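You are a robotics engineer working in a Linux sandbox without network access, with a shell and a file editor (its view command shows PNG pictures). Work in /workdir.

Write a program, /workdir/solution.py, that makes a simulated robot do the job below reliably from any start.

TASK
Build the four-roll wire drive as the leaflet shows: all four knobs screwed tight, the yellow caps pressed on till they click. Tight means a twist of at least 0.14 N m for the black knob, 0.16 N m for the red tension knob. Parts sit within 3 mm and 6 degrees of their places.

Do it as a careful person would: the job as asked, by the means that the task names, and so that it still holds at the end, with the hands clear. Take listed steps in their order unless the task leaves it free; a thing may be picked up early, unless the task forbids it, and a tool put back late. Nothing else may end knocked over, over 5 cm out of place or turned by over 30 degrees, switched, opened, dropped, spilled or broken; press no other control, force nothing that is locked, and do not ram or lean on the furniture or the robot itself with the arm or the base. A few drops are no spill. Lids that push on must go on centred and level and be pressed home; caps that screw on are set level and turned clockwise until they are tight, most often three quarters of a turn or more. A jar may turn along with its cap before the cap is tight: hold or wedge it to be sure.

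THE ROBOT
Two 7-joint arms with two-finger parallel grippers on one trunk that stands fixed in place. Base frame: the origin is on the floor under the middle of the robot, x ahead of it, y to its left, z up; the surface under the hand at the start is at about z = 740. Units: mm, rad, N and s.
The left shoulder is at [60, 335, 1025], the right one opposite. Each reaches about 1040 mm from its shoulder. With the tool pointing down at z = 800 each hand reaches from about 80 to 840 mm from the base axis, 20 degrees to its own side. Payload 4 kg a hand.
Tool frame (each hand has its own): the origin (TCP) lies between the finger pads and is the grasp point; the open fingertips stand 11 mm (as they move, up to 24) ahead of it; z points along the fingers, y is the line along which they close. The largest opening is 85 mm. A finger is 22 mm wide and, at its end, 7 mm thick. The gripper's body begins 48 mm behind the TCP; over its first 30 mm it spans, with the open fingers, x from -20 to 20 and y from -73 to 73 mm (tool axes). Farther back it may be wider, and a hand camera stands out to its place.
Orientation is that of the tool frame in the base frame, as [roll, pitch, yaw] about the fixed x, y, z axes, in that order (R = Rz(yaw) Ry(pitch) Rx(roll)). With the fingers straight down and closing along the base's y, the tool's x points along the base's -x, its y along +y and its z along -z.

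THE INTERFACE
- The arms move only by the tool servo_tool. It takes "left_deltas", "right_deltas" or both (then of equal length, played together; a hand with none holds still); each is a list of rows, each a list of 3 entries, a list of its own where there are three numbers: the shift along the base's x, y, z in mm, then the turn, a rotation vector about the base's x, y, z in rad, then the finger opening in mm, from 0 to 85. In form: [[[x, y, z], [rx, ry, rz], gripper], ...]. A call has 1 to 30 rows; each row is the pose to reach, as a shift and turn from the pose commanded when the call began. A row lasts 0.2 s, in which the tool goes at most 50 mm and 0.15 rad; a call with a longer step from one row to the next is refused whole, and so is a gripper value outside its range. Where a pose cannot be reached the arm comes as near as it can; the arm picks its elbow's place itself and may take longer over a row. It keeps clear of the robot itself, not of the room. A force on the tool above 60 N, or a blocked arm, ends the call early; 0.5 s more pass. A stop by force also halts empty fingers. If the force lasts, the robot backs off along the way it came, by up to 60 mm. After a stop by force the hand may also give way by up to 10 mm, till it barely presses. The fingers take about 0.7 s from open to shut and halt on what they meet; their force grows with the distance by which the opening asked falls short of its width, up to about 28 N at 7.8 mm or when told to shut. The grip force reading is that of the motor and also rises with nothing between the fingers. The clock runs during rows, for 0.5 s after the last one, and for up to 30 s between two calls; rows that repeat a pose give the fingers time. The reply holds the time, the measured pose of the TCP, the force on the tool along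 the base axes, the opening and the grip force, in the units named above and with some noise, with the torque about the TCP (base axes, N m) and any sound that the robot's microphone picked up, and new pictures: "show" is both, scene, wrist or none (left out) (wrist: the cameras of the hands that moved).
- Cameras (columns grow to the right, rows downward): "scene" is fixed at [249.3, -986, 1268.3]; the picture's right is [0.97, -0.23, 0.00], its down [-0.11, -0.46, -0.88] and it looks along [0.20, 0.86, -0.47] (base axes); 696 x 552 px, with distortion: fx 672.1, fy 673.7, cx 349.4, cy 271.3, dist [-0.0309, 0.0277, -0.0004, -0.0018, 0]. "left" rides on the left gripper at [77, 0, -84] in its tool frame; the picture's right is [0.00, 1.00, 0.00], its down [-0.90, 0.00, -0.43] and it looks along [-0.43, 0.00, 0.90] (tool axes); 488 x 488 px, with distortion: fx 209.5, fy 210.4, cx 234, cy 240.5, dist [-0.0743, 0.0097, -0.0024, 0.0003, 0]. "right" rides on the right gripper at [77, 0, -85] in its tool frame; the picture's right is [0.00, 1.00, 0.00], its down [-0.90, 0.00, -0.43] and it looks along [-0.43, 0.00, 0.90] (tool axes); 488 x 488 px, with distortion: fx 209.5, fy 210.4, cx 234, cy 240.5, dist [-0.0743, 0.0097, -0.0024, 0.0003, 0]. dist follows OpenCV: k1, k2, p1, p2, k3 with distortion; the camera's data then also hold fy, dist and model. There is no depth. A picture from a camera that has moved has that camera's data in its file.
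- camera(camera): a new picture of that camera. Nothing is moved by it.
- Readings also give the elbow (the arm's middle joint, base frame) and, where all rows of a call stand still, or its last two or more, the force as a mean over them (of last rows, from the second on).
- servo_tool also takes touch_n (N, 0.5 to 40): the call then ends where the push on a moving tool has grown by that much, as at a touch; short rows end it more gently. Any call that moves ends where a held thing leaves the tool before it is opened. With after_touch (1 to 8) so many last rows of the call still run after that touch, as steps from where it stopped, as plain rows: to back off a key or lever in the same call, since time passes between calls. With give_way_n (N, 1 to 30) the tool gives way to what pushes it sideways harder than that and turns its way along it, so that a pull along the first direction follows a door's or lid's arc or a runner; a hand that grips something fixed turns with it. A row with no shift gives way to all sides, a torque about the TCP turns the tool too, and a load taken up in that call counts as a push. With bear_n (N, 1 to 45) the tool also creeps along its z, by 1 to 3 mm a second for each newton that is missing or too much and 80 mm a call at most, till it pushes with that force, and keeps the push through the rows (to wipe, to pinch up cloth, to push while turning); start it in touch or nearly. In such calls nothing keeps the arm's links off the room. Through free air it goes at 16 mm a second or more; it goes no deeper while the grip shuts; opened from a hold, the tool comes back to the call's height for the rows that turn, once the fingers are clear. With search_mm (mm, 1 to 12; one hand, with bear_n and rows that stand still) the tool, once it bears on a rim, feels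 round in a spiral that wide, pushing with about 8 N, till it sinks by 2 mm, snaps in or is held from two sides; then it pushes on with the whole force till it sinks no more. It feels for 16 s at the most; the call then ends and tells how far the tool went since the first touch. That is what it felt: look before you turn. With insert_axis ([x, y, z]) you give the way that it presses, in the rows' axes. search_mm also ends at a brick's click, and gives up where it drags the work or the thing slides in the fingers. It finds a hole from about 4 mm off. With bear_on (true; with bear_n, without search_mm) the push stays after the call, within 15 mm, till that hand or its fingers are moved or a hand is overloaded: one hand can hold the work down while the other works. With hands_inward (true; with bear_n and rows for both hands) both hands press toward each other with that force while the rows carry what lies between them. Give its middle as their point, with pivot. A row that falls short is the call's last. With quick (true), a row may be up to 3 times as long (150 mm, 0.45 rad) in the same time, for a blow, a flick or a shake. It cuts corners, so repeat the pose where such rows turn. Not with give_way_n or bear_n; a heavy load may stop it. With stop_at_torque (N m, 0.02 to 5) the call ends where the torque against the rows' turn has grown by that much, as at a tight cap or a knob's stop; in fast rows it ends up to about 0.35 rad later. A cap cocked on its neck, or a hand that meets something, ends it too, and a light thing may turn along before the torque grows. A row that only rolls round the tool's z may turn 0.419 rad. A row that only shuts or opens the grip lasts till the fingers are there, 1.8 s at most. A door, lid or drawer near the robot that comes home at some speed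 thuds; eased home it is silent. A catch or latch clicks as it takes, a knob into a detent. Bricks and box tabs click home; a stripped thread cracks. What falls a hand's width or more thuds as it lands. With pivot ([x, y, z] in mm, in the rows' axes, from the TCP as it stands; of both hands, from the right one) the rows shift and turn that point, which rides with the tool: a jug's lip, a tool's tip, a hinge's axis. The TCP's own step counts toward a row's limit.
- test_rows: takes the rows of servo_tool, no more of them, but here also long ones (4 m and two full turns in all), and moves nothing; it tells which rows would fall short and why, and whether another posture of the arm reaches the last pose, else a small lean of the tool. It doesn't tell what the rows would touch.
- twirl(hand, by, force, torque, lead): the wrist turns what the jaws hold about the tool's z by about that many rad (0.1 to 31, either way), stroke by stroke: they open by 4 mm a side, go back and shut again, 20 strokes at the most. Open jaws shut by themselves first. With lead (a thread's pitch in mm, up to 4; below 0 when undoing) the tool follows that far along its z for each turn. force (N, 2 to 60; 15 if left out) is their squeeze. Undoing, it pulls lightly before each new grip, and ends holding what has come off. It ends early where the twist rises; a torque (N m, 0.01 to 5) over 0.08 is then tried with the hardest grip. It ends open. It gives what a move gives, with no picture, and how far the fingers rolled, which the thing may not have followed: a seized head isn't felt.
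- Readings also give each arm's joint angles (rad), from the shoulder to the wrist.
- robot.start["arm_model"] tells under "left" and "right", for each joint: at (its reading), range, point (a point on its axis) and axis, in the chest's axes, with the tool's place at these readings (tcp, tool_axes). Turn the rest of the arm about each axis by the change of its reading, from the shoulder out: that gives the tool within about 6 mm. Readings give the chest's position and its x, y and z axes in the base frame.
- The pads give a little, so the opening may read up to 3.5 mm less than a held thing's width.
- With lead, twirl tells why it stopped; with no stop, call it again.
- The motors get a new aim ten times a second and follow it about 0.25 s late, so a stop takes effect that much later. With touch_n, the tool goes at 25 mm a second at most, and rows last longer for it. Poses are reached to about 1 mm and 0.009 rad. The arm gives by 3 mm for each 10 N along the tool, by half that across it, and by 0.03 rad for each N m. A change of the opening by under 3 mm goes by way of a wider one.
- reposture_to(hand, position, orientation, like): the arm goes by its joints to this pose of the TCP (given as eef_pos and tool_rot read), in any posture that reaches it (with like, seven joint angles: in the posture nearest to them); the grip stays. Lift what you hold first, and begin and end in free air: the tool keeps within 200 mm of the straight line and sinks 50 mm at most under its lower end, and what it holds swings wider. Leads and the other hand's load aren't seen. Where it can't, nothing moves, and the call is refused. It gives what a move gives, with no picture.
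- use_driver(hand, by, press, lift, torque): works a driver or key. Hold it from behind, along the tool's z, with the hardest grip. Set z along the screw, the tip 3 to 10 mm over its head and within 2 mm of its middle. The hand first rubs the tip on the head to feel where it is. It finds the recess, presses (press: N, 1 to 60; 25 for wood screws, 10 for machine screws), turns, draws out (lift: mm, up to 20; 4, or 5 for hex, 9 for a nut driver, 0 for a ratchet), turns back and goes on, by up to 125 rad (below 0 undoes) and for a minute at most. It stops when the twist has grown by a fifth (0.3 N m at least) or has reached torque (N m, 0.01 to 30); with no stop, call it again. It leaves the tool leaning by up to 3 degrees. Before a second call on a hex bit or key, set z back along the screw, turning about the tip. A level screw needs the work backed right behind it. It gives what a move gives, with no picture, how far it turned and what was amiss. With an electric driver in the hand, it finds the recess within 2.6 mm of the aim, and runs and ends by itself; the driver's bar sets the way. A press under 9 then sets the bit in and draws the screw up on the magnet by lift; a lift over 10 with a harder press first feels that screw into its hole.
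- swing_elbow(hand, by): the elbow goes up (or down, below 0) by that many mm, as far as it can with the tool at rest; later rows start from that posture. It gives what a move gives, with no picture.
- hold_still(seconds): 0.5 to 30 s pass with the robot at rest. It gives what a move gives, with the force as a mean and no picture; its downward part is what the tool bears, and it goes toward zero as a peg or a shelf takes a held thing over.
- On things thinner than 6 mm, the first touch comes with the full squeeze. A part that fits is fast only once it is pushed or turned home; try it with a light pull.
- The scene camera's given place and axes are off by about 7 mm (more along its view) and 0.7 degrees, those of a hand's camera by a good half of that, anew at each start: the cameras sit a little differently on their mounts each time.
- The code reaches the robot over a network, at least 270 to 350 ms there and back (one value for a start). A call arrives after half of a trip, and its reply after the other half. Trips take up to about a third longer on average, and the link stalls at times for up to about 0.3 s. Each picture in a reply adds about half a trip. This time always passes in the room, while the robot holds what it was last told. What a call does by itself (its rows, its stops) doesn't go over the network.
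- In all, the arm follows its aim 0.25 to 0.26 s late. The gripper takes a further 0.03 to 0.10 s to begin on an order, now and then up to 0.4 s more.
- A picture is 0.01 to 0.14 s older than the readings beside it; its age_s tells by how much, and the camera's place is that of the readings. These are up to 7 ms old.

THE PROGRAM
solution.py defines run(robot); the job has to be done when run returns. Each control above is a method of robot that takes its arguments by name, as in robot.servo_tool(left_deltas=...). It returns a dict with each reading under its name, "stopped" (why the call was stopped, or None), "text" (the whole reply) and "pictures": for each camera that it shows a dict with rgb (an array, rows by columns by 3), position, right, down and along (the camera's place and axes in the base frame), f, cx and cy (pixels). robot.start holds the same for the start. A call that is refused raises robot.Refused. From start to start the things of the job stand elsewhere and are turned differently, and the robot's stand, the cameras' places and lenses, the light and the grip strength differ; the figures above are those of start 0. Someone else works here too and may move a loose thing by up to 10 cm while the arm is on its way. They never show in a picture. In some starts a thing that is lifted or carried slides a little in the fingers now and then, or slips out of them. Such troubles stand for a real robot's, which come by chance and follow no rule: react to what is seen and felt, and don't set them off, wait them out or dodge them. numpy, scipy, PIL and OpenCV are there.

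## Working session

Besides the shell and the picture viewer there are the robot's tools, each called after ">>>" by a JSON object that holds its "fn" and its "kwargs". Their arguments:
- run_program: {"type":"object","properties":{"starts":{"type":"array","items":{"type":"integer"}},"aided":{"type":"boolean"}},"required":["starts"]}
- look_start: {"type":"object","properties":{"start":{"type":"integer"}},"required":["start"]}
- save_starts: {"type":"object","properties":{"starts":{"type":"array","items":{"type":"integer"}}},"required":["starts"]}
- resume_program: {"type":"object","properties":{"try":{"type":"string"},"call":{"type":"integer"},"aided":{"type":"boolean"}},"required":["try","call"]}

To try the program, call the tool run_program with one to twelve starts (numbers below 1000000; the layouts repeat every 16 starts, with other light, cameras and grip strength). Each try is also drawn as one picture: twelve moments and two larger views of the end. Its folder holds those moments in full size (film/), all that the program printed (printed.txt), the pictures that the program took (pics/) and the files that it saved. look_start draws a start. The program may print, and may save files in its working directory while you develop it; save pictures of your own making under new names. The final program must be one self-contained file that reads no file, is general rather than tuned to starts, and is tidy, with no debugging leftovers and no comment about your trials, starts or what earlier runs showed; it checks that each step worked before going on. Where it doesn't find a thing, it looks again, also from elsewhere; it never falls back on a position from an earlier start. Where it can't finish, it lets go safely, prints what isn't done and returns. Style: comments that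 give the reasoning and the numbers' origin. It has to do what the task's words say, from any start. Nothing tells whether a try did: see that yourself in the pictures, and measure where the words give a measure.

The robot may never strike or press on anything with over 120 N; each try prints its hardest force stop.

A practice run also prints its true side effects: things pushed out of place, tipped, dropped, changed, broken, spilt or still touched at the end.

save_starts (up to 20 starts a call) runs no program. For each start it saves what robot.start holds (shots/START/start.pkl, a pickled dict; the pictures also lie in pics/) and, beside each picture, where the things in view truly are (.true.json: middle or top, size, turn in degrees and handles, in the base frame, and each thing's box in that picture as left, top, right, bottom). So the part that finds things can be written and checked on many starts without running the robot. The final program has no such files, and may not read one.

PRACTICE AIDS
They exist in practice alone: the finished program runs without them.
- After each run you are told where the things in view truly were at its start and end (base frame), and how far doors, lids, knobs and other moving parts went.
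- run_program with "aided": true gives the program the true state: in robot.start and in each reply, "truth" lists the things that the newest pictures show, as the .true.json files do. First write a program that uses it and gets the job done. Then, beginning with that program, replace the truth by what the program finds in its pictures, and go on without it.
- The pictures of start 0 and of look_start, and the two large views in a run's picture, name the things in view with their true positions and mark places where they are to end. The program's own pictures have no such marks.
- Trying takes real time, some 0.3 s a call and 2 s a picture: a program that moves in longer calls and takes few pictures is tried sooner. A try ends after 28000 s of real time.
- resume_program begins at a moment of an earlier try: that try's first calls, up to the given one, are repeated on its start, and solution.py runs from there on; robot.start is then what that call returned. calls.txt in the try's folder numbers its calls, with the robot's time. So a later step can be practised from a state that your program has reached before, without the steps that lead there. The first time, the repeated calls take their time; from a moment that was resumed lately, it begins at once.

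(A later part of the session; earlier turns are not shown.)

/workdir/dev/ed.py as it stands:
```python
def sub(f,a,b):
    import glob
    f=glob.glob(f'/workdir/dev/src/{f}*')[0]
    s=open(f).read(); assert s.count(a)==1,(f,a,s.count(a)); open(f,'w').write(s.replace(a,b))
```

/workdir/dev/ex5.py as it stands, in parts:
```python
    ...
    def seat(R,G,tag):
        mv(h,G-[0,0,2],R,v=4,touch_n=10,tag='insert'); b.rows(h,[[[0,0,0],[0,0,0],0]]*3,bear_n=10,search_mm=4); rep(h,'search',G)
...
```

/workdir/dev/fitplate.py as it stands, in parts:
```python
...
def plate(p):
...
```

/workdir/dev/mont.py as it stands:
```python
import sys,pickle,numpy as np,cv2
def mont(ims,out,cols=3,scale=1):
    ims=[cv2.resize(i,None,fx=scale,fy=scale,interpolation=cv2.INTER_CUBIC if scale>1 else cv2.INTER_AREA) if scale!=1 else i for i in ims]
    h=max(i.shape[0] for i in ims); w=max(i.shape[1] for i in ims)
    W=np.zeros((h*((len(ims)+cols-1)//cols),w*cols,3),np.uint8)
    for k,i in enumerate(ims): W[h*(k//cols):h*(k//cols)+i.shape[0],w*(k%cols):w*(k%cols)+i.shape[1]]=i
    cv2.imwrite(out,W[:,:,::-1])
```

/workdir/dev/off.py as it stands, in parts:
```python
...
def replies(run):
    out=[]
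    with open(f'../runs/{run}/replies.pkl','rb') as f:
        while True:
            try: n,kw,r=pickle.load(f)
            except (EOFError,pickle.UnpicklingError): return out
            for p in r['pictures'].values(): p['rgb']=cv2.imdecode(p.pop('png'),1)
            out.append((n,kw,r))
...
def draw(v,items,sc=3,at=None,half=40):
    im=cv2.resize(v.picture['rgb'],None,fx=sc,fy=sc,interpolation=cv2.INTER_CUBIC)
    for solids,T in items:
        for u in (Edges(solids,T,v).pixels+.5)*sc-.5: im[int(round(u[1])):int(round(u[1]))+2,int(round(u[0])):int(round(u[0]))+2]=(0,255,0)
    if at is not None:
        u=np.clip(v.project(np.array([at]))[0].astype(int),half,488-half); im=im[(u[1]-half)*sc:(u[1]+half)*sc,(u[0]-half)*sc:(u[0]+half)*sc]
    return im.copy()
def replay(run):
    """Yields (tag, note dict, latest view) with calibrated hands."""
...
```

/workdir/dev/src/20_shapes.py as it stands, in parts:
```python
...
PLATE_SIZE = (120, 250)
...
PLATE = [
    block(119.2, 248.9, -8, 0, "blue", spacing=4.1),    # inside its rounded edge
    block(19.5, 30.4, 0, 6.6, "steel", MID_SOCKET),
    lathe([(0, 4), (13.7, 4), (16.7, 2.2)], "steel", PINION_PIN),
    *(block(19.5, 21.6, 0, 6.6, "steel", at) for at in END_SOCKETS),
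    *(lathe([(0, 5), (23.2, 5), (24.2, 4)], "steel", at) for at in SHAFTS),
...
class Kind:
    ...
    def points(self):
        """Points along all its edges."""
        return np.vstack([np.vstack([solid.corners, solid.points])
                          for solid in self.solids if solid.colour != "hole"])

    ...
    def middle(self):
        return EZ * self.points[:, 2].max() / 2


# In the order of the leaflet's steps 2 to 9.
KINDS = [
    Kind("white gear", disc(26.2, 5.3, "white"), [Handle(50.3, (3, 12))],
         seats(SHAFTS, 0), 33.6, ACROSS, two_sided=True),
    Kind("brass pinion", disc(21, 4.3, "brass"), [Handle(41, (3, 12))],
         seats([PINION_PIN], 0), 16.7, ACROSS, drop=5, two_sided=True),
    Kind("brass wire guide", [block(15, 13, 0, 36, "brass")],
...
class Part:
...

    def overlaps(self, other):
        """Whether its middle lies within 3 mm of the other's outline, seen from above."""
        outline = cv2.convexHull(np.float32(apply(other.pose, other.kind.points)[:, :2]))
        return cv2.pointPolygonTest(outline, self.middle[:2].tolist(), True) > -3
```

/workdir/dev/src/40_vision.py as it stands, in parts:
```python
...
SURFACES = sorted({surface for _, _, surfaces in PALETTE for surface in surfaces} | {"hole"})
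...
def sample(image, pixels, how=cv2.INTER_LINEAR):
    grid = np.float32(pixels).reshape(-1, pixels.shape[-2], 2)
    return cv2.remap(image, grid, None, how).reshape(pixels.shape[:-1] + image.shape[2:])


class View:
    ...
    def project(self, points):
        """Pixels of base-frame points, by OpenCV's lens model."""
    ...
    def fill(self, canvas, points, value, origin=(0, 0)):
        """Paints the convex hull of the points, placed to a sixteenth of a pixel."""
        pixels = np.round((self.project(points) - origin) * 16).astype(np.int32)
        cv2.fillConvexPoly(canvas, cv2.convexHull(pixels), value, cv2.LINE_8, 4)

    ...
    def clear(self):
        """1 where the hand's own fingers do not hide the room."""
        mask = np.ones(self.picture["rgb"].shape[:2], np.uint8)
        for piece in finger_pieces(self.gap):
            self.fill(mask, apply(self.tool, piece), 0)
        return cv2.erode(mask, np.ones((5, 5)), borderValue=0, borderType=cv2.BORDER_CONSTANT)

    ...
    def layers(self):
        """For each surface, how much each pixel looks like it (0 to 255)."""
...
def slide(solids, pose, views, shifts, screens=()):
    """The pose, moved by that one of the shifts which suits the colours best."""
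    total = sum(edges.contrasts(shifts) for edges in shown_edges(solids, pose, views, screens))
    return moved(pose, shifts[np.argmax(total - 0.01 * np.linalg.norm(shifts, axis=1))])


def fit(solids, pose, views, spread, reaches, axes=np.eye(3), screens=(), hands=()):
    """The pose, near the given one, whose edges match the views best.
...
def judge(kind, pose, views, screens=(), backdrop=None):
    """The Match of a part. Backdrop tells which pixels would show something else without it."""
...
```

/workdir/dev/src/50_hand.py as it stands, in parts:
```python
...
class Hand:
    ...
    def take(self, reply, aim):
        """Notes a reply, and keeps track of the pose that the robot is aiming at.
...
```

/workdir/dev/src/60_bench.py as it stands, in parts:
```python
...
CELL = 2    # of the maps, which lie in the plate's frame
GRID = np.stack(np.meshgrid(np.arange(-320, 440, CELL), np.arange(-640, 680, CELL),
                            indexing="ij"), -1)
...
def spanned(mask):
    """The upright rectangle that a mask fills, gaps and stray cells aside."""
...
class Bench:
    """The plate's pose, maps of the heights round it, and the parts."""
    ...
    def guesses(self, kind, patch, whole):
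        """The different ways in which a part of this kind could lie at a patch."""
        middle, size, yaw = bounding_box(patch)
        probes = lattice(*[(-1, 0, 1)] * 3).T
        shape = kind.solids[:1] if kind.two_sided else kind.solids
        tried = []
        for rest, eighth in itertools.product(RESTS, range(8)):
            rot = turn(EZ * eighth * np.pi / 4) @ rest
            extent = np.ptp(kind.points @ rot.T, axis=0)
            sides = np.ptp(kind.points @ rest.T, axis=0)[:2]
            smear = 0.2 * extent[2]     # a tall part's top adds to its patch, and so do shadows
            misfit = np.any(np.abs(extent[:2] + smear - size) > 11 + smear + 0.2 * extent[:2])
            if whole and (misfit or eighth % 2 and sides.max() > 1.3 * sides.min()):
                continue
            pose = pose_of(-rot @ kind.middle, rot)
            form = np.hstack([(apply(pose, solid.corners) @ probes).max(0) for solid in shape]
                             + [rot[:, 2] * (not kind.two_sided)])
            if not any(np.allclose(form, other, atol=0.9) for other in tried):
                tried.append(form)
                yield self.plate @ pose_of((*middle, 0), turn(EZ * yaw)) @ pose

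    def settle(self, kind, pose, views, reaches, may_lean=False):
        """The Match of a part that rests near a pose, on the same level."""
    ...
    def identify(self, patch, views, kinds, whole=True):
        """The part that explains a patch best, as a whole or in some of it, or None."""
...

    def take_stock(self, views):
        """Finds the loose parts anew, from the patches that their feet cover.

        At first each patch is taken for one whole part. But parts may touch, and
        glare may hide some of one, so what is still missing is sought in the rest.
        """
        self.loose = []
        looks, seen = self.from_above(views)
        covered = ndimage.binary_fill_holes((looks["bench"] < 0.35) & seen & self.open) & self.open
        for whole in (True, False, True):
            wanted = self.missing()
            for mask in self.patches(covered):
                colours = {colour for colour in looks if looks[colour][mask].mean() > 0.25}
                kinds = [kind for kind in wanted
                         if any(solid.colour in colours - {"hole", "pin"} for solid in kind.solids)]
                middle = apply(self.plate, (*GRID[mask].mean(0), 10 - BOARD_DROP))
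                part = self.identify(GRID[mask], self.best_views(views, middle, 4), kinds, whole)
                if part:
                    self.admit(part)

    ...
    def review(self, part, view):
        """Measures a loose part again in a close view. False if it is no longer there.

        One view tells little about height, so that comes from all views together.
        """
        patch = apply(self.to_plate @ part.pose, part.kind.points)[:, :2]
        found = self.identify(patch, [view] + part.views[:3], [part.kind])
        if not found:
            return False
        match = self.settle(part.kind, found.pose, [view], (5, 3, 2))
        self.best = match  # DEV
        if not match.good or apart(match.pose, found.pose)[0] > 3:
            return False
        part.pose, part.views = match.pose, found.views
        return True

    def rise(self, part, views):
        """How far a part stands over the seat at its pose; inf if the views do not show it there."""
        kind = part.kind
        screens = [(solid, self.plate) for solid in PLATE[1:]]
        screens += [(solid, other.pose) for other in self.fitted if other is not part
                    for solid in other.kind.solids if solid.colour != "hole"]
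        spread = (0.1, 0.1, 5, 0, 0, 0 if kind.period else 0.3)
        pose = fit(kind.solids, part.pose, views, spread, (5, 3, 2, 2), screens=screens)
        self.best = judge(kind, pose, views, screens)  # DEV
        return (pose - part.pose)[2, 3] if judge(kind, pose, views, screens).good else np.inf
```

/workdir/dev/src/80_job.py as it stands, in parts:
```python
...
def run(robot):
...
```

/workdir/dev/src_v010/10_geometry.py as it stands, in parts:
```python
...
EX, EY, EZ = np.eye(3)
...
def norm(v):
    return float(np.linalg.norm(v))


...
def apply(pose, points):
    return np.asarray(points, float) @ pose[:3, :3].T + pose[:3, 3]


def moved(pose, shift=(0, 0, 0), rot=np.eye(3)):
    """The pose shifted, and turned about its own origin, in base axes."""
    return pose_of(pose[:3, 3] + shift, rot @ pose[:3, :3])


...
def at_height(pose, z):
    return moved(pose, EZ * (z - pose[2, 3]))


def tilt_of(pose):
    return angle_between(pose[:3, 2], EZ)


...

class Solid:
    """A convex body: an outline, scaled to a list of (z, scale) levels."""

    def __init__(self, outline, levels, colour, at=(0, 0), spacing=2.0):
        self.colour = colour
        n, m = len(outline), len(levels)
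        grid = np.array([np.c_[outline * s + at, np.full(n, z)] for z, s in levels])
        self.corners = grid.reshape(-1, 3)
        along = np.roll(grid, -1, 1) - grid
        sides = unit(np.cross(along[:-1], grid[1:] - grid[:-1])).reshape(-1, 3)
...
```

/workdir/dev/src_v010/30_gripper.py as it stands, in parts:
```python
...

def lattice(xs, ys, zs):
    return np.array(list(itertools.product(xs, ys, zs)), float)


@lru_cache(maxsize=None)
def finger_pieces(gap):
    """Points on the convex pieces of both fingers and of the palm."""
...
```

```bash
cd /workdir/dev; cat off.py cache.py det.sh t_det.py t_m.py sm.py; cat ex8.py; ls ../runs | tr '\n' ' '
```

```text
import glob,pickle,sys,time,types,os
os.chdir('/workdir/dev')
exec(compile(''.join(open(f).read() for f in sorted(glob.glob('src/*.py'))),'SOL','exec'))
open('SOL','w').write(''.join(open(f).read() for f in sorted(glob.glob('src/*.py'))))
from mont import mont
np.set_printoptions(suppress=True,precision=2,linewidth=200)
def replies(run):
    out=[]
    with open(f'../runs/{run}/replies.pkl','rb') as f:
        while True:
            try: n,kw,r=pickle.load(f)
            except (EOFError,pickle.UnpicklingError): return out
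            for p in r['pictures'].values(): p['rgb']=cv2.imdecode(p.pop('png'),1)
            out.append((n,kw,r))
def load(run):
    R=replies(run); robot=types.SimpleNamespace(start=R[0][2])
    hands=[Hand(robot,n) for n in ('left','right')]; views=[h.view for h in hands]; truth={}
    for v in views: v.call=0
    for i,(n,kw,r) in enumerate(R):
        for t in r.get('truth',[]): truth[(t['name'],tuple(t['centre']))]=t
        for h in hands:
            if i and h.name in r['pictures']:
                h.take(r,h.aim); h.view.call=i; h.view.truth=r.get('truth'); views.append(h.view)
    return hands,views,list(truth.values())
def draw(v,items,sc=3,at=None,half=40):
    im=cv2.resize(v.picture['rgb'],None,fx=sc,fy=sc,interpolation=cv2.INTER_CUBIC)
    for solids,T in items:
        for u in (Edges(solids,T,v).pixels+.5)*sc-.5: im[int(round(u[1])):int(round(u[1]))+2,int(round(u[0])):int(round(u[0]))+2]=(0,255,0)
    if at is not None:
        u=np.clip(v.project(np.array([at]))[0].astype(int),half,488-half); im=im[(u[1]-half)*sc:(u[1]+half)*sc,(u[0]-half)*sc:(u[0]+half)*sc]
    return im.copy()
def replay(run):
    """Yields (tag, note dict, latest view) with calibrated hands."""
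    R=replies(run); robot=types.SimpleNamespace(start=R[0][2]); hands=[Hand(robot,n) for n in ('left','right')]; views=[]; out=[]; n=0
    for name,kw,r in R[1:]:
        if name=='note':
            if kw=='bench':
                for h,c in zip(hands,r['cams']): h.mount=c[0]; learn_colours(h,r['plate'],[v for v in views if v.hand is h])
            out.append((kw,r,list(views))); continue
        n+=1
        new=[]
        for h in hands:
            if h.name in r['pictures']:
                h.take(r,h.aim); h.view.call=n; h.view.truth=r.get('truth'); new.append(h.view)
        views+=sorted(new,key=lambda v:-v.eye[2] if len(out) else 0)
    return hands,out
# caches the survey views of runs (calibrated geometry) for quick colour experiments
from off import *
import off
def replies_n(run,n):
    out=[]
    with open(f'../runs/{run}/replies.pkl','rb') as f:
        while sum(len(r['pictures'])>=2 for _,_,r in out)<n:
            try: a,kw,r=pickle.load(f)
            except EOFError: break
            if a=='note': break
            for p in r['pictures'].values(): p['rgb']=cv2.imdecode(p.pop('png'),1)
            out.append((a,kw,r))
    return out
def survey(run,n=7):
    off.replies=lambda run: replies_n(run,n)
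    return load(run)
def runs_of(*ps): return [d.split('/')[-1] for p in ps for d in sorted(glob.glob(f'../runs/{p}'+('' if 'start' in p else '*')))]
#!/bin/bash
# usage: det.sh "runsA" "runsB"
cd /workdir/dev; export OMP_NUM_THREADS=1 OPENBLAS_NUM_THREADS=1
python3 t_det.py $1 > o1.txt 2>&1 &
python3 t_det.py $2 > o2.txt 2>&1; wait
cat o1.txt o2.txt | sed 's/  */ /g; s/\[ /[/g; s/counts \[0, 0, 0, 0, 0, 0, 0, 0, 0, 0\]/OK/; s/ foot.*//' | awk '/^==/{printf "%s", $2; next}{print}'
from cache import *
crops=[]
for run in runs_of(*sys.argv[1:]):
    hands,views,truth=survey(run); views=views[:14]
    truth=list({(t['name'],tuple(t['centre'])):t for v in views[2:] for t in v.truth or []}.values())
    t=time.time(); P=calibrate(hands,find_plate(views[:2]),views); t1=time.time(); B=Bench(P,views[2:]); t2=time.time()
    print('==',run,P[:3,3].round(1),'foot',np.array(B.foot).round(),'board',*B.corners)
    errs=[]; ident=B.identify
    def spy(p,vs,kinds,whole):
        B.free=None; part=ident(p,vs,kinds,whole)
        if not kinds: return
        if part is None:
            print('  none',p.mean(0),len(p),len(vs),[(r.kind.name,round(r.merit),'%.2f %.2f'%(r.colour,r.edges)) for r in B.rivals[:1]])
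            if B.rivals: crops.extend(draw(v,[(B.best.kind.solids,B.best.pose)],3,B.best.pose[:3,3],30) for v in (vs*3)[:3])
            return
        b=B.best
        tr=min(truth,key=lambda t:norm(t['centre']-part.middle),default=dict(centre=np.zeros(3),yaw=0)); e=part.middle-tr['centre']
        other=next((r for r in B.rivals if r.kind is not part.kind or (angle_between(r.pose[:3,2],part.pose[:3,2])>.7) or (part.kind.name=='pressure arm' and r.pose[:3,0]@part.pose[:3,0]<0)),None)
        ey=np.degrees(wrap(yaw_of(part.pose)-np.radians(tr['yaw']),part.kind.period)) if part.kind.period else 0
        known=norm(e)<20; tl=np.degrees(tilt_of(part.pose))
        bad=known and (norm(e)>2.5 or abs(ey)>5 or abs(tl-tr['tilt'])>3 or tr['name'].split()[-1]!=part.kind.name.split()[-1] or tr['name'][:5]!=part.kind.name[:5]) or b.colour<0.6 or b.edges<0.42 or (other and other.merit>0.98*b.merit) or (not known and tl>0.1) or b is B.free
        if known: errs.append(e)
        if bad:
            print(f"  {part.kind.name:20s}",part.middle.round(),(tr['name'],e.round(1),'tilt',tr['tilt'],'dyaw',round(ey)) if known else '-','tilt %.0f'%tl,'sc %.0f %.2f %.2f'%(B.rivals[0].merit,B.rivals[0].colour,B.rivals[0].edges),'next',other and (other.kind.name,round(other.merit),round(np.degrees(tilt_of(other.pose)))),len(part.views))
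            crops.extend(draw(v,[(part.kind.solids,part.pose)],3,part.middle,30) for v in (part.views*3)[:3])
        return part
    B.identify=spy; B.take_stock(views[2:])
    print('  counts',[sum(p.kind is k for p in B.loose)-len(k.seats) for k in KINDS],'err',np.mean(errs,0),np.std(errs,0),'t %.1f minmerit %.0f'%(time.time()-t2,min(p.merit for p in B.loose)))
if crops: mont(crops[:90],f'../pics/b{sys.argv[1][-1]}.png',9)
from cache import *
out=[]
for run in runs_of(*sys.argv[1:]):
    hands,views,truth=survey(run); views=views[:14]
    P=calibrate(hands,find_plate(views[:2]),views); views=views[2:]; B=Bench(P,views)
    pts=apply(B.plate,np.dstack([GRID,np.full(GRID.shape[:2],-48)])); tot=0;w=1e-6
    for v in views:
        px=v.project(pts); st=unit(v.eye-pts)[...,2]; k=(v.sees(px)&(st>.55))*st**4
        tot=tot+k[...,None]*sample(v.picture['rgb'],px)*v.hand.gain; w=w+k
    im=np.uint8(np.clip(1.25*tot/w[...,None],0,255))
    for m,c in ((B.open,(0,255,0)),(B.fixed>B.ground,(255,0,0))):
        im[m&~ndimage.binary_erosion(m)]=c
    L,seen=B.from_above(views)
    for m in B.patches(ndimage.binary_fill_holes((L["bench"] < 0.35) & seen & B.open) & B.open):
        im[m&~ndimage.binary_erosion(m)]=(255,0,255)
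    L,_=B.from_above(views)
    for i in (im,np.uint8(np.dstack([L['brass'],L['bench']*.7,L['white']])*255)):
        out.append(cv2.resize(i[30:290,90:570][::-1,::-1],None,fx=1.5,fy=1.5))
mont(out,'../pics/a.png',2)
import sys,re,glob
for run in sys.argv[1:]:
  for d in sorted(glob.glob(f'/workdir/runs/{run}*')):
    print('==',d.split('/')[-1]); cur=''; last=''; cnt=0
    for l in open(d+'/log.txt'):
        l=re.sub(r' +',' ',l.rstrip().replace('[ ','[').replace('np.float64',''))
        if l.startswith(' ') and l.split()[0].isdigit(): last=' '.join(l.split()[:2])
        if l.startswith('====='): cur=' '.join(l.split('[')[0].split()[1:])
        m=re.search(r'd=\[(.*?)\]',l); off=m and max(abs(float(x)) for x in m.group(1).split())>2 and cur.split()[-1] in l
        w=l.split()[0] if l.split() else ''
        show=off or w in('SETBACK','PRESS','REFUSED','Traceback','STRAY','review') or 'Error' in l or 'SLID' in l or 'heard' in l and 'snap' not in l or w=='left' and float(l.split()[1])>2.5 or w=='stock' and not l.endswith('18 []') or 'out of reach' in l or w=='placed' and (abs(float(l.split()[2]))>2 or float(l.split()[4])<0.33)
        if w=='twists': v=l.split('[')[1].strip(']').split(); print('  tw',len(v),*v[-3:],end='')
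        if w=='final' and '-f' in sys.argv: print(l.replace('(','').replace(')',''))
        if show and (cnt:=cnt+1)<25: print(' ',last.split('/')[0],cur,'|',l[:140])
    print('  END',last)

def run(robot):
    b = Builder(robot)
    plate = find_plate([hand.view for hand in b.hands])
    log('plate', None if plate is None else plate[:3, 3])
    if plate is None:
        plate = find_plate(b.tour(np.array([450, 0, 900]), SURVEY))
    b.tour(plate[:3, 3], CLOSE_UPS + SURVEY + TURNED_SURVEY)
002_start0 003_start0 004_start10 004_start13 004_start15 004_start4 005_start0 005_start16 006_start0 006_start32 007_start0 007_start1 007_start10 007_start11 007_start2 007_start3 007_start4 007_start5 007_start6 007_start7 007_start8 007_start9 008_start13 008_start15 008_start4 008_start9 009_start12 009_start13 009_start15 009_start4 010_start17 010_start18 010_start19 010_start21 010_start22 010_start29 010_start30 010_start48 013_start1000 013_start1010 013_start1014 013_start1015 013_start1022 013_start1023 013_start1028 013_start1058 014_start1000 014_start1001 014_start1002 014_start1003 014_start1004 014_start1015 014_start1022 014_start1023 014_start1028 014_start1058 014_start13 014_start18 
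```

```bash
cd /workdir/dev; cp -r src src_v014; python3 sm.py 014_start1015 | head -60; ls ../runs/014_start1015 ../runs/014_start1015/pics | head -40
```

```text
== 014_start1015
  10 54.5s white gear | held [0.19 -0.22 -0. 0.53] [1.56 -1.97 0.03 0.62] SLID TRUE gear d=[-1.5 -1.8 -1.1] tilt 0 yaw 59.0
  40 135.4s brass wire guide | SETBACK stopped in row 13 (left hand): the held thing left the tool
  45 152.5s brass wire guide | SETBACK there is no room to grip it
  49 177.8s brass wire guide | SETBACK there is no room to grip it
  53 201.0s brass wire guide | SETBACK there is no room to grip it
  57 224.4s brass wire guide | stock 17 ['brass wire guide']
  61 251.3s brass wire guide | SETBACK there is no room to grip it
  65 278.9s brass wire guide | stock 17 ['brass wire guide']
  69 303.4s brass wire guide | stock 17 ['brass wire guide']
  69 303.4s brass wire guide | SETBACK none is in sight
  73 330.9s brass wire guide | stock 17 ['brass wire guide']
  77 354.6s brass wire guide | stock 17 ['brass wire guide']
  77 354.6s brass wire guide | SETBACK none is in sight
  81 381.8s brass wire guide | stock 17 ['brass wire guide']
  85 408.3s brass wire guide | stock 17 ['brass wire guide']
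  85 408.3s brass wire guide | SETBACK none is in sight
  89 436.1s brass wire guide | SETBACK there is no room to grip it
  93 459.6s brass wire guide | stock 17 ['brass wire guide']
  97 485.5s brass wire guide | SETBACK there is no room to grip it
  101 512.3s brass wire guide | stock 17 ['brass wire guide']
  105 537.0s brass wire guide | stock 17 ['brass wire guide']
  105 537.0s brass wire guide | SETBACK none is in sight
  109 562.9s brass wire guide | SETBACK there is no room to grip it
  109 562.9s brass wire guide | Traceback (most recent call last):
  END 109 562.9s/1139
../runs/014_start1015:
calls.txt
film
film.png
log.txt
pics
printed.txt
replies.pkl
solution.py

../runs/014_start1015/pics:
000_left.json
000_left.png
000_right.json
000_right.png
000_scene.json
000_scene.png
001_left.json
001_left.png
001_right.json
001_right.png
002_left.json
002_left.png
002_right.json
002_right.png
004_left.json
004_left.png
004_right.json
004_right.png
005_left.json
005_left.png
005_right.json
005_right.png
007_left.json
007_left.png
007_right.json
007_right.png
008_left.json
008_left.png
008_right.json
```

```bash
cd /workdir/dev; python3 - <<'E'
from ed import sub
sub('60','''        self.board = spanned(looks["wood"] > 0.5)
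        self.corners = GRID[self.board].min(0) - CELL / 2, GRID[self.board].max(0) + CELL / 2
        on_plate = np.all(np.abs(GRID) <= np.array(PLATE_SIZE) / 2, -1)
''','''        on_plate = np.all(np.abs(GRID) <= np.array(PLATE_SIZE) / 2, -1)
        self.board = spanned(on_plate | (looks["wood"] > 0.5))
        self.corners = GRID[self.board].min(0) - CELL / 2, GRID[self.board].max(0) + CELL / 2
''')
E
./det.sh "014_start18" "010_start18"; grep -n -B12 -A3 "left the tool" ../runs/014_start100[12]/log.txt ../runs/014_start1015/log.txt ../runs/008_*/log.txt | grep -E "left the tool|g [0-9.]+ [23]" | cut -c1-260
```

```text
014_start18 none [-168.85 -281.05] 82 4 [('grooved drive roll', 294, '0.63 0.22')]
 brass wire guide [596. -375. 758.] ('brass wire guide', array([-1.2, -0.1, 0. ]), 'tilt', 0, 'dyaw', -5) tilt 0 sc 455 0.76 0.66 next ('yellow axle cap', 141, 0) 4
 none [-178.03 365.81] 62 3 [('white gear', 374, '0.63 0.18')]
 none [-135.2 378.93] 15 4 [('white wire guide', 141, '0.66 0.06')]
 none [-168.85 -281.05] 82 4 [('brass pinion', 319, '0.47 0.52')]
 none [-168.85 -281.05] 82 4 [('brass pinion', 44, '0.48 0.20')]
 counts [0, -1, 0, 0, 0, 0, 0, 0, 0, 0] err [-0.65 -0.23 0.03] [0.36 0.23 0.07] t 15.6 minmerit 129
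010_start18 brass pinion [422. -232. 756.] ('brass pinion', array([-0.6, 0.1, -0.1]), 'tilt', 0, 'dyaw', 0) tilt 0 sc 365 0.48 0.54 next ('grooved drive roll', 334, 12) 4
 OK err [-0.61 -0.19 -0.08] [0.31 0.24 0.06] t 14.7 minmerit 135
../runs/014_start1001/log.txt-109-  57 178.8s/415 L 2  [564.9, 49.4, 853.2] F [0.0, -0.3, -0.4] Tz 0.01 g 18.8 38.0 j [0.1, 1.3, -0.1, 1.1, -2.0]  
../runs/014_start1001/log.txt-110-  58 181.0s/422 L 7 {'touch_n': 7} [564.9, 48.5, 834.4] F [1.2, 0.0, -0.6] Tz -0.04 g 18.8 38.1 j [0.1, 1.3, -0.1, 1.0, -2.0]  
../runs/014_start1001/log.txt-120-  62 193.9s/452 R 1  [432.3, -362.3, 777.0] F [0.02, -0.02, 0.22] Tz -0.05 g 19.0 37.9 j [0.0, 2.1, -0.1, 0.4, 0.3]  
../runs/014_start1001/log.txt:121:  63 196.2s/459 R 20 {'show': 'wrist'} [454.5, -314.7, 836.5] F [-0.9, 1.2, -0.1] Tz 0.03 g 0.0 30.7 j [0.1, 2.0, -0.1, 0.7, -0.1] ['stopped in row 7 (right hand): the held thing left the tool; the commanded pose is now the me
../runs/014_start1001/log.txt:122:SETBACK stopped in row 7 (right hand): the held thing left the tool
../runs/014_start1002/log.txt-104-  53 178.0s/417 L 2  [465.5, 85.5, 866.4] F [0.5, -0.3, -0.7] Tz 0.03 g 8.2 29.4 j [-1.0, 1.6, 0.8, 1.1, 0.3]  
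../runs/014_start1002/log.txt-105-  54 180.3s/421 L 7 {'touch_n': 7} [465.5, 85.1, 848.1] F [-0.1, -0.7, -0.9] Tz -0.05 g 8.2 29.0 j [-1.0, 1.7, 0.8, 1.1, 0.3]  
../runs/014_start1002/log.txt-114-  58 192.0s/445 L 1  [264.6, -223.9, 776.2] F [0.08, 0.0, -0.09] Tz -0.05 g 18.8 29.1 j [-0.7, 1.3, 0.7, 1.1, -0.8]  
../runs/014_start1002/log.txt:115:  59 194.5s/453 L 15 {'show': 'wrist'} [349.5, -139.1, 851.2] F [2.6, 0.4, 0.9] Tz -0.01 g 0.1 23.7 j [-0.8, 1.4, 0.7, 1.2, -0.3] ['stopped in row 8 (left hand): the held thing left the tool; the commanded pose is now the meas
../runs/014_start1002/log.txt:116:SETBACK stopped in row 8 (left hand): the held thing left the tool
../runs/014_start1015/log.txt:76:  40 135.4s/340 L 15 {'show': 'wrist'} [444.4, -38.7, 877.6] F [0.0, 0.3, -0.7] Tz 0.03 g 0.0 35.1 j [-0.9, 1.4, 0.7, 1.2, 0.3] ['stopped in row 13 (left hand): the held thing left the tool; the commanded pose is now the measur
../runs/014_start1015/log.txt:77:SETBACK stopped in row 13 (left hand): the held thing left the tool
../runs/008_start13/log.txt-119-  58 205.7s/402 R 13 {'show': 'wrist'} [574.2, -14.0, 868.0] F [0.8, 0.5, -1.1] Tz 0.0 g 39.4 24.3 j [-0.4, 1.1, 0.3, 1.2, 0.8]  
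../runs/008_start13/log.txt-121-  59 208.8s/410 R 10 {'touch_n': 7} [574.1, -15.2, 839.3] F [-0.9, -1.3, 2.4] Tz -0.02 g 39.4 24.1 j [-0.4, 1.1, 0.4, 1.2, 0.8]  
../runs/008_start13/log.txt-130-  63 220.4s/432 R 1  [657.7, -362.0, 775.2] F [-0.16, -0.04, -0.06] Tz 0.01 g 39.0 23.8 j [-0.4, 1.2, 0.4, 1.0, 1.6]  
../runs/008_start13/log.txt:131:  64 223.3s/440 R 13 {'show': 'wrist'} [590.9, -159.5, 873.2] F [-1.2, 2.7, 1.0] Tz -0.03 g 0.1 19.7 j [-0.4, 1.3, 0.3, 1.1, 1.1] ['stopped in row 10 (right hand): the held thing left the tool; the commanded pose is now the meas
../runs/008_start13/log.txt:132:SETBACK stopped in row 10 (right hand): the held thing left the tool; the commanded pose is now the measured one
```

View /workdir/runs/014_start1015/film.png

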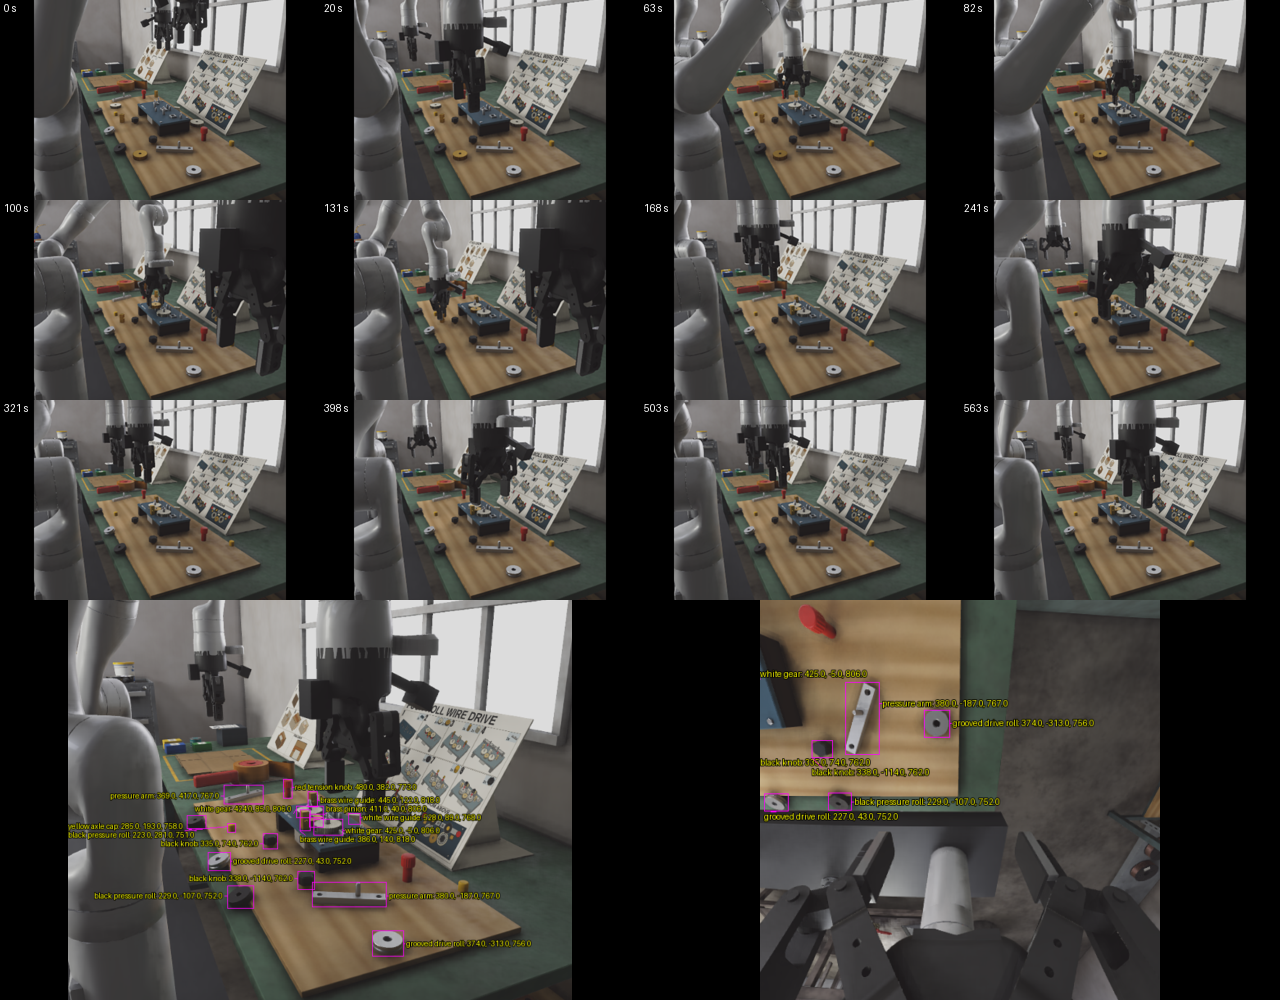

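```bash
cd /workdir/dev
python3 - <<'E'
from ed import sub
sub('20','''        return EZ * self.points[:, 2].max() / 2
''','''        return EZ * self.points[:, 2].max() / 2

    def form(self, pose):
        """Its reach in 26 directions, and its axis: alike for poses in which it looks alike."""
        solids = self.solids[:1] if self.two_sided else self.solids
        reaches = [(apply(pose, solid.corners) @ lattice(*[(-1, 0, 1)] * 3).T).max(0)
                   for solid in solids]
        return np.hstack([*reaches, 10 * pose[:3, 2] * (not self.two_sided)])
''')
sub('30','''def lattice(xs, ys, zs):
    return np.array(list(itertools.product(xs, ys, zs)), float)


''','')
sub('10','''class Solid:
''','''def lattice(xs, ys, zs):
    return np.stack(np.meshgrid(xs, ys, zs, indexing="ij"), -1).reshape(-1, 3).astype(float)


class Solid:
''')
sub('20','''    def overlaps(self, other):''','''    def sits_on(self, seat):
        """Whether it is on a seat, if not yet pressed or screwed home."""
        lowered = at_height(self.pose, seat[2, 3])
        return (abs(self.pose[2, 3] - seat[2, 3]) < min(self.kind.entry - 1, 9)
                and np.allclose(self.kind.form(lowered), self.kind.form(seat), rtol=0, atol=5))

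    def overlaps(self, other):''')
sub('60','''        probes = lattice(*[(-1, 0, 1)] * 3).T
        shape = kind.solids[:1] if kind.two_sided else kind.solids
''','')
sub('60','''            form = np.hstack([(apply(pose, solid.corners) @ probes).max(0) for solid in shape]
                             + [rot[:, 2] * (not kind.two_sided)])
''','''            form = kind.form(pose)
''')
sub('60','''    def take_stock(self, views):
        """Finds the loose parts anew, from the patches that their feet cover.

        At first each patch is taken for one whole part. But parts may touch, and
        glare may hide some of one, so what is still missing is sought in the rest.
        """
        self.loose = []
''','''    def take_stock(self, views):
        """Finds the loose parts anew, from the patches that their feet cover.

        At first each patch is taken for one whole part. But parts may touch, and
        glare may hide some of one, so what is still missing is sought in the rest.
        """
        self.loose = []
''')
sub('60','''        patch = apply(self.to_plate @ part.pose, part.kind.points)[:, :2]
        found = self.identify(patch, [view] + part.views[:3], [part.kind])
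        if not found:
            return False
        match = self.settle(part.kind, found.pose, [view], (5, 3, 2))
''','''        if self.bears(part.middle):
            found = self.find_stray(part.kind, [view] + part.views)
        else:
            patch = apply(self.to_plate @ part.pose, part.kind.points)[:, :2]
            found = self.identify(patch, [view] + part.views[:3], [part.kind])
        if not found:
            return False
        match = self.settle(part.kind, found.pose, [view], (5, 3, 2))
''')
sub('60','''        kind = part.kind
        screens = [(solid, self.plate) for solid in PLATE[1:]]
        screens += [(solid, other.pose) for other in self.fitted if other is not part
                    for solid in other.kind.solids if solid.colour != "hole"]
''','''        kind, screens = part.kind, self.works(part)
''')
sub('60','''    def rise(self, part, views):''','''    def bears(self, point):
        """Whether a point is higher than any part that lies beside the plate."""
        return point[2] > self.plate[2, 3]

    def works(self, aside=None):
        """The (solid, pose) pairs of all that belongs on the plate by now, one part aside."""
        return [(solid, self.plate) for solid in PLATE[1:]] + [
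            (solid, part.pose) for part in self.fitted if part is not aside
            for solid in part.kind.solids if solid.colour != "hole"]

    def novelty(self, kind, view):
        """How much more each pixel looks like this kind than like what should be there (0 to 1)."""
        due = np.full(view.clear.shape, SURFACES.index("bench"), np.uint8)
        for solid, pose in sorted(self.screens + self.works(), key=lambda pair: apply(pair[1], pair[0].middle)[2]):
            view.fill(due, apply(pose, solid.corners), SURFACES.index(solid.colour))
        own = view.layers[SURFACES.index(kind.solids[0].colour)]
        return cv2.subtract(own, np.take_along_axis(view.layers, due[None], 0)[0]) * view.clear / 255

    def find_stray(self, kind, views):
        """A part of this kind that has fallen on the plate, or None.

        The views vote on where in space it is. It may lie there at any angle.
        """
        views = sorted(views, key=lambda view: norm(view.eye - self.plate[:3, 3]))[:8]
        novel = {view: self.novelty(kind, view) for view in views}
        space = np.moveaxis(np.mgrid[-70:71:3, -135:136:3, 3:50:3], 0, -1)
        votes = ndimage.gaussian_filter(np.mean([sample(novel[view], view.project(apply(self.plate, space)))
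                                                 for view in views], 0), 1)
        self.votes, self.novel, self.best, self.rivals = votes, novel, None, []  # DEV
        if votes.max() < 0.25:
            return None
        cloud = space[ndimage.binary_propagation(votes == votes.max(), mask=votes > 0.6 * votes.max())]
        shifts, screens = lattice(np.r_[-30:31:3], np.r_[-30:31:3], np.r_[-9:10:3]), self.works()

        def refined(pose, reaches):
            pose = fit(kind.solids, pose, views, (8, 8, 8, 0.4, 0.4, 0.4), reaches, screens=screens)
            return judge(kind, pose, views, screens, lambda view, pixels: sample(novel[view], pixels) > 0.2)

        starts = [moved(pose, EZ * cloud[:, 2].mean()) for pose in self.guesses(kind, cloud[:, :2], False)]
        rivals = [refined(slide(kind.solids, pose, views, shifts, screens), (4, 3)) for pose in starts]
        rivals = [refined(rival.pose, (4, 3, 2, 2)) for rival in sorted(rivals)[-4:]]
        self.rivals = sorted(rivals)[::-1]  # DEV
        best = max(rivals)
        self.best = best  # DEV
        return Part(kind, best.pose, views, best.merit) if best.good else None

    def rise(self, part, views):''')
E
cat > t_stray.py <<'E'
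from off import *
hands,out=replay('014_start1015')
R=replies('014_start1015')
tag,n,views=out[0]; B=Bench(n['plate'],views[2:])
for tag,n,v in out:
    if tag=='placed': B.fitted.append(Part(KINDS[n['kind']],n['pose']))
allv=[]
for i,(name,kw,r) in enumerate(R[1:]):
    if name=='note': continue
    for h in hands:
        if h.name in r['pictures']: h.take(r,h.aim); allv.append(h.view)
for vs in (allv[-8:],allv[-24:-8]):
  for k in (2,3,4,5,6,7,8,9):
    t=time.time(); p=B.find_stray(KINDS[k],vs); print(k,B.votes.max().round(2),p and (p.middle,tilt_of(p.pose)),[(round(r.merit),'%.2f %.2f'%(r.colour,r.edges)) for r in B.rivals],round(time.time()-t,1))
p=B.find_stray(KINDS[2],vs)
ims=[draw(v,[(p.kind.solids,p.pose)],3,p.middle,50) for v in p.views]
for v in p.views:
    u=np.clip(v.project(np.array([p.middle]))[0].astype(int),50,438); ims.append(cv2.resize(np.uint8(np.dstack([B.novel[v]]*3)*255)[u[1]-50:u[1]+50,u[0]-50:u[0]+50],None,fx=3,fy=3))
mont(ims,'../pics/a.png',4)
E
python3 t_stray.py
```

```text
2 0.48 (array([387.13,  13.98, 817.71]), 0.03972750348139346) [(167, '0.70 0.73'), (122, '0.68 0.57'), (114, '0.86 0.30'), (97, '0.84 0.37')] 1.3
3 0.51 None [(176, '0.92 0.30'), (146, '0.90 0.28'), (129, '0.88 0.29'), (113, '0.86 0.32')] 1.3
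4 0.51 None [(-272, '0.59 0.26'), (-319, '0.54 0.18'), (-322, '0.59 0.23'), (-360, '0.55 0.21')] 5.6
5 0.51 None [(158, '0.87 0.30'), (125, '0.86 0.29'), (120, '0.85 0.41'), (106, '0.85 0.34')] 0.8
6 0.22 None [] 0.0
7 0.34 (array([387.35,  13.81, 827.41]), 0.07270572113073806) [(62, '0.60 0.52'), (49, '0.60 0.51'), (45, '0.56 0.52'), (38, '0.57 0.50')] 0.8
8 0.22 None [] 0.0
9 0.0 None [] 0.0
2 0.61 (array([414.75,  43.  , 807.15]), 1.4447106848363311) [(153, '0.86 0.31'), (113, '0.83 0.31'), (107, '0.81 0.36'), (97, '0.83 0.32')] 1.5
3 0.45 None [(220, '0.93 0.29'), (214, '0.92 0.31'), (188, '0.92 0.30'), (155, '0.87 0.27')] 1.2
4 0.45 None [(-146, '0.66 0.22'), (-164, '0.65 0.24'), (-168, '0.66 0.22'), (-189, '0.65 0.27')] 6.3
5 0.45 (array([417.14,  89.93, 804.28]), 2.1390534613349086) [(174, '0.88 0.31'), (113, '0.85 0.21'), (79, '0.79 0.22'), (67, '0.80 0.28')] 0.7
6 0.39 None [(-492, '0.30 0.19'), (-585, '0.22 0.18'), (-640, '0.19 0.18'), (-760, '0.20 0.20')] 0.7
7 0.45 (array([401.91,  48.16, 805.83]), 1.5877177768831838) [(7, '0.65 0.53'), (-23, '0.64 0.53'), (-34, '0.65 0.38'), (-35, '0.60 0.40')] 0.9
8 0.39 None [(-346, '0.30 0.20'), (-355, '0.28 0.25'), (-363, '0.28 0.23'), (-363, '0.29 0.18')] 2.7
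9 0.0 None [] 0.1
```

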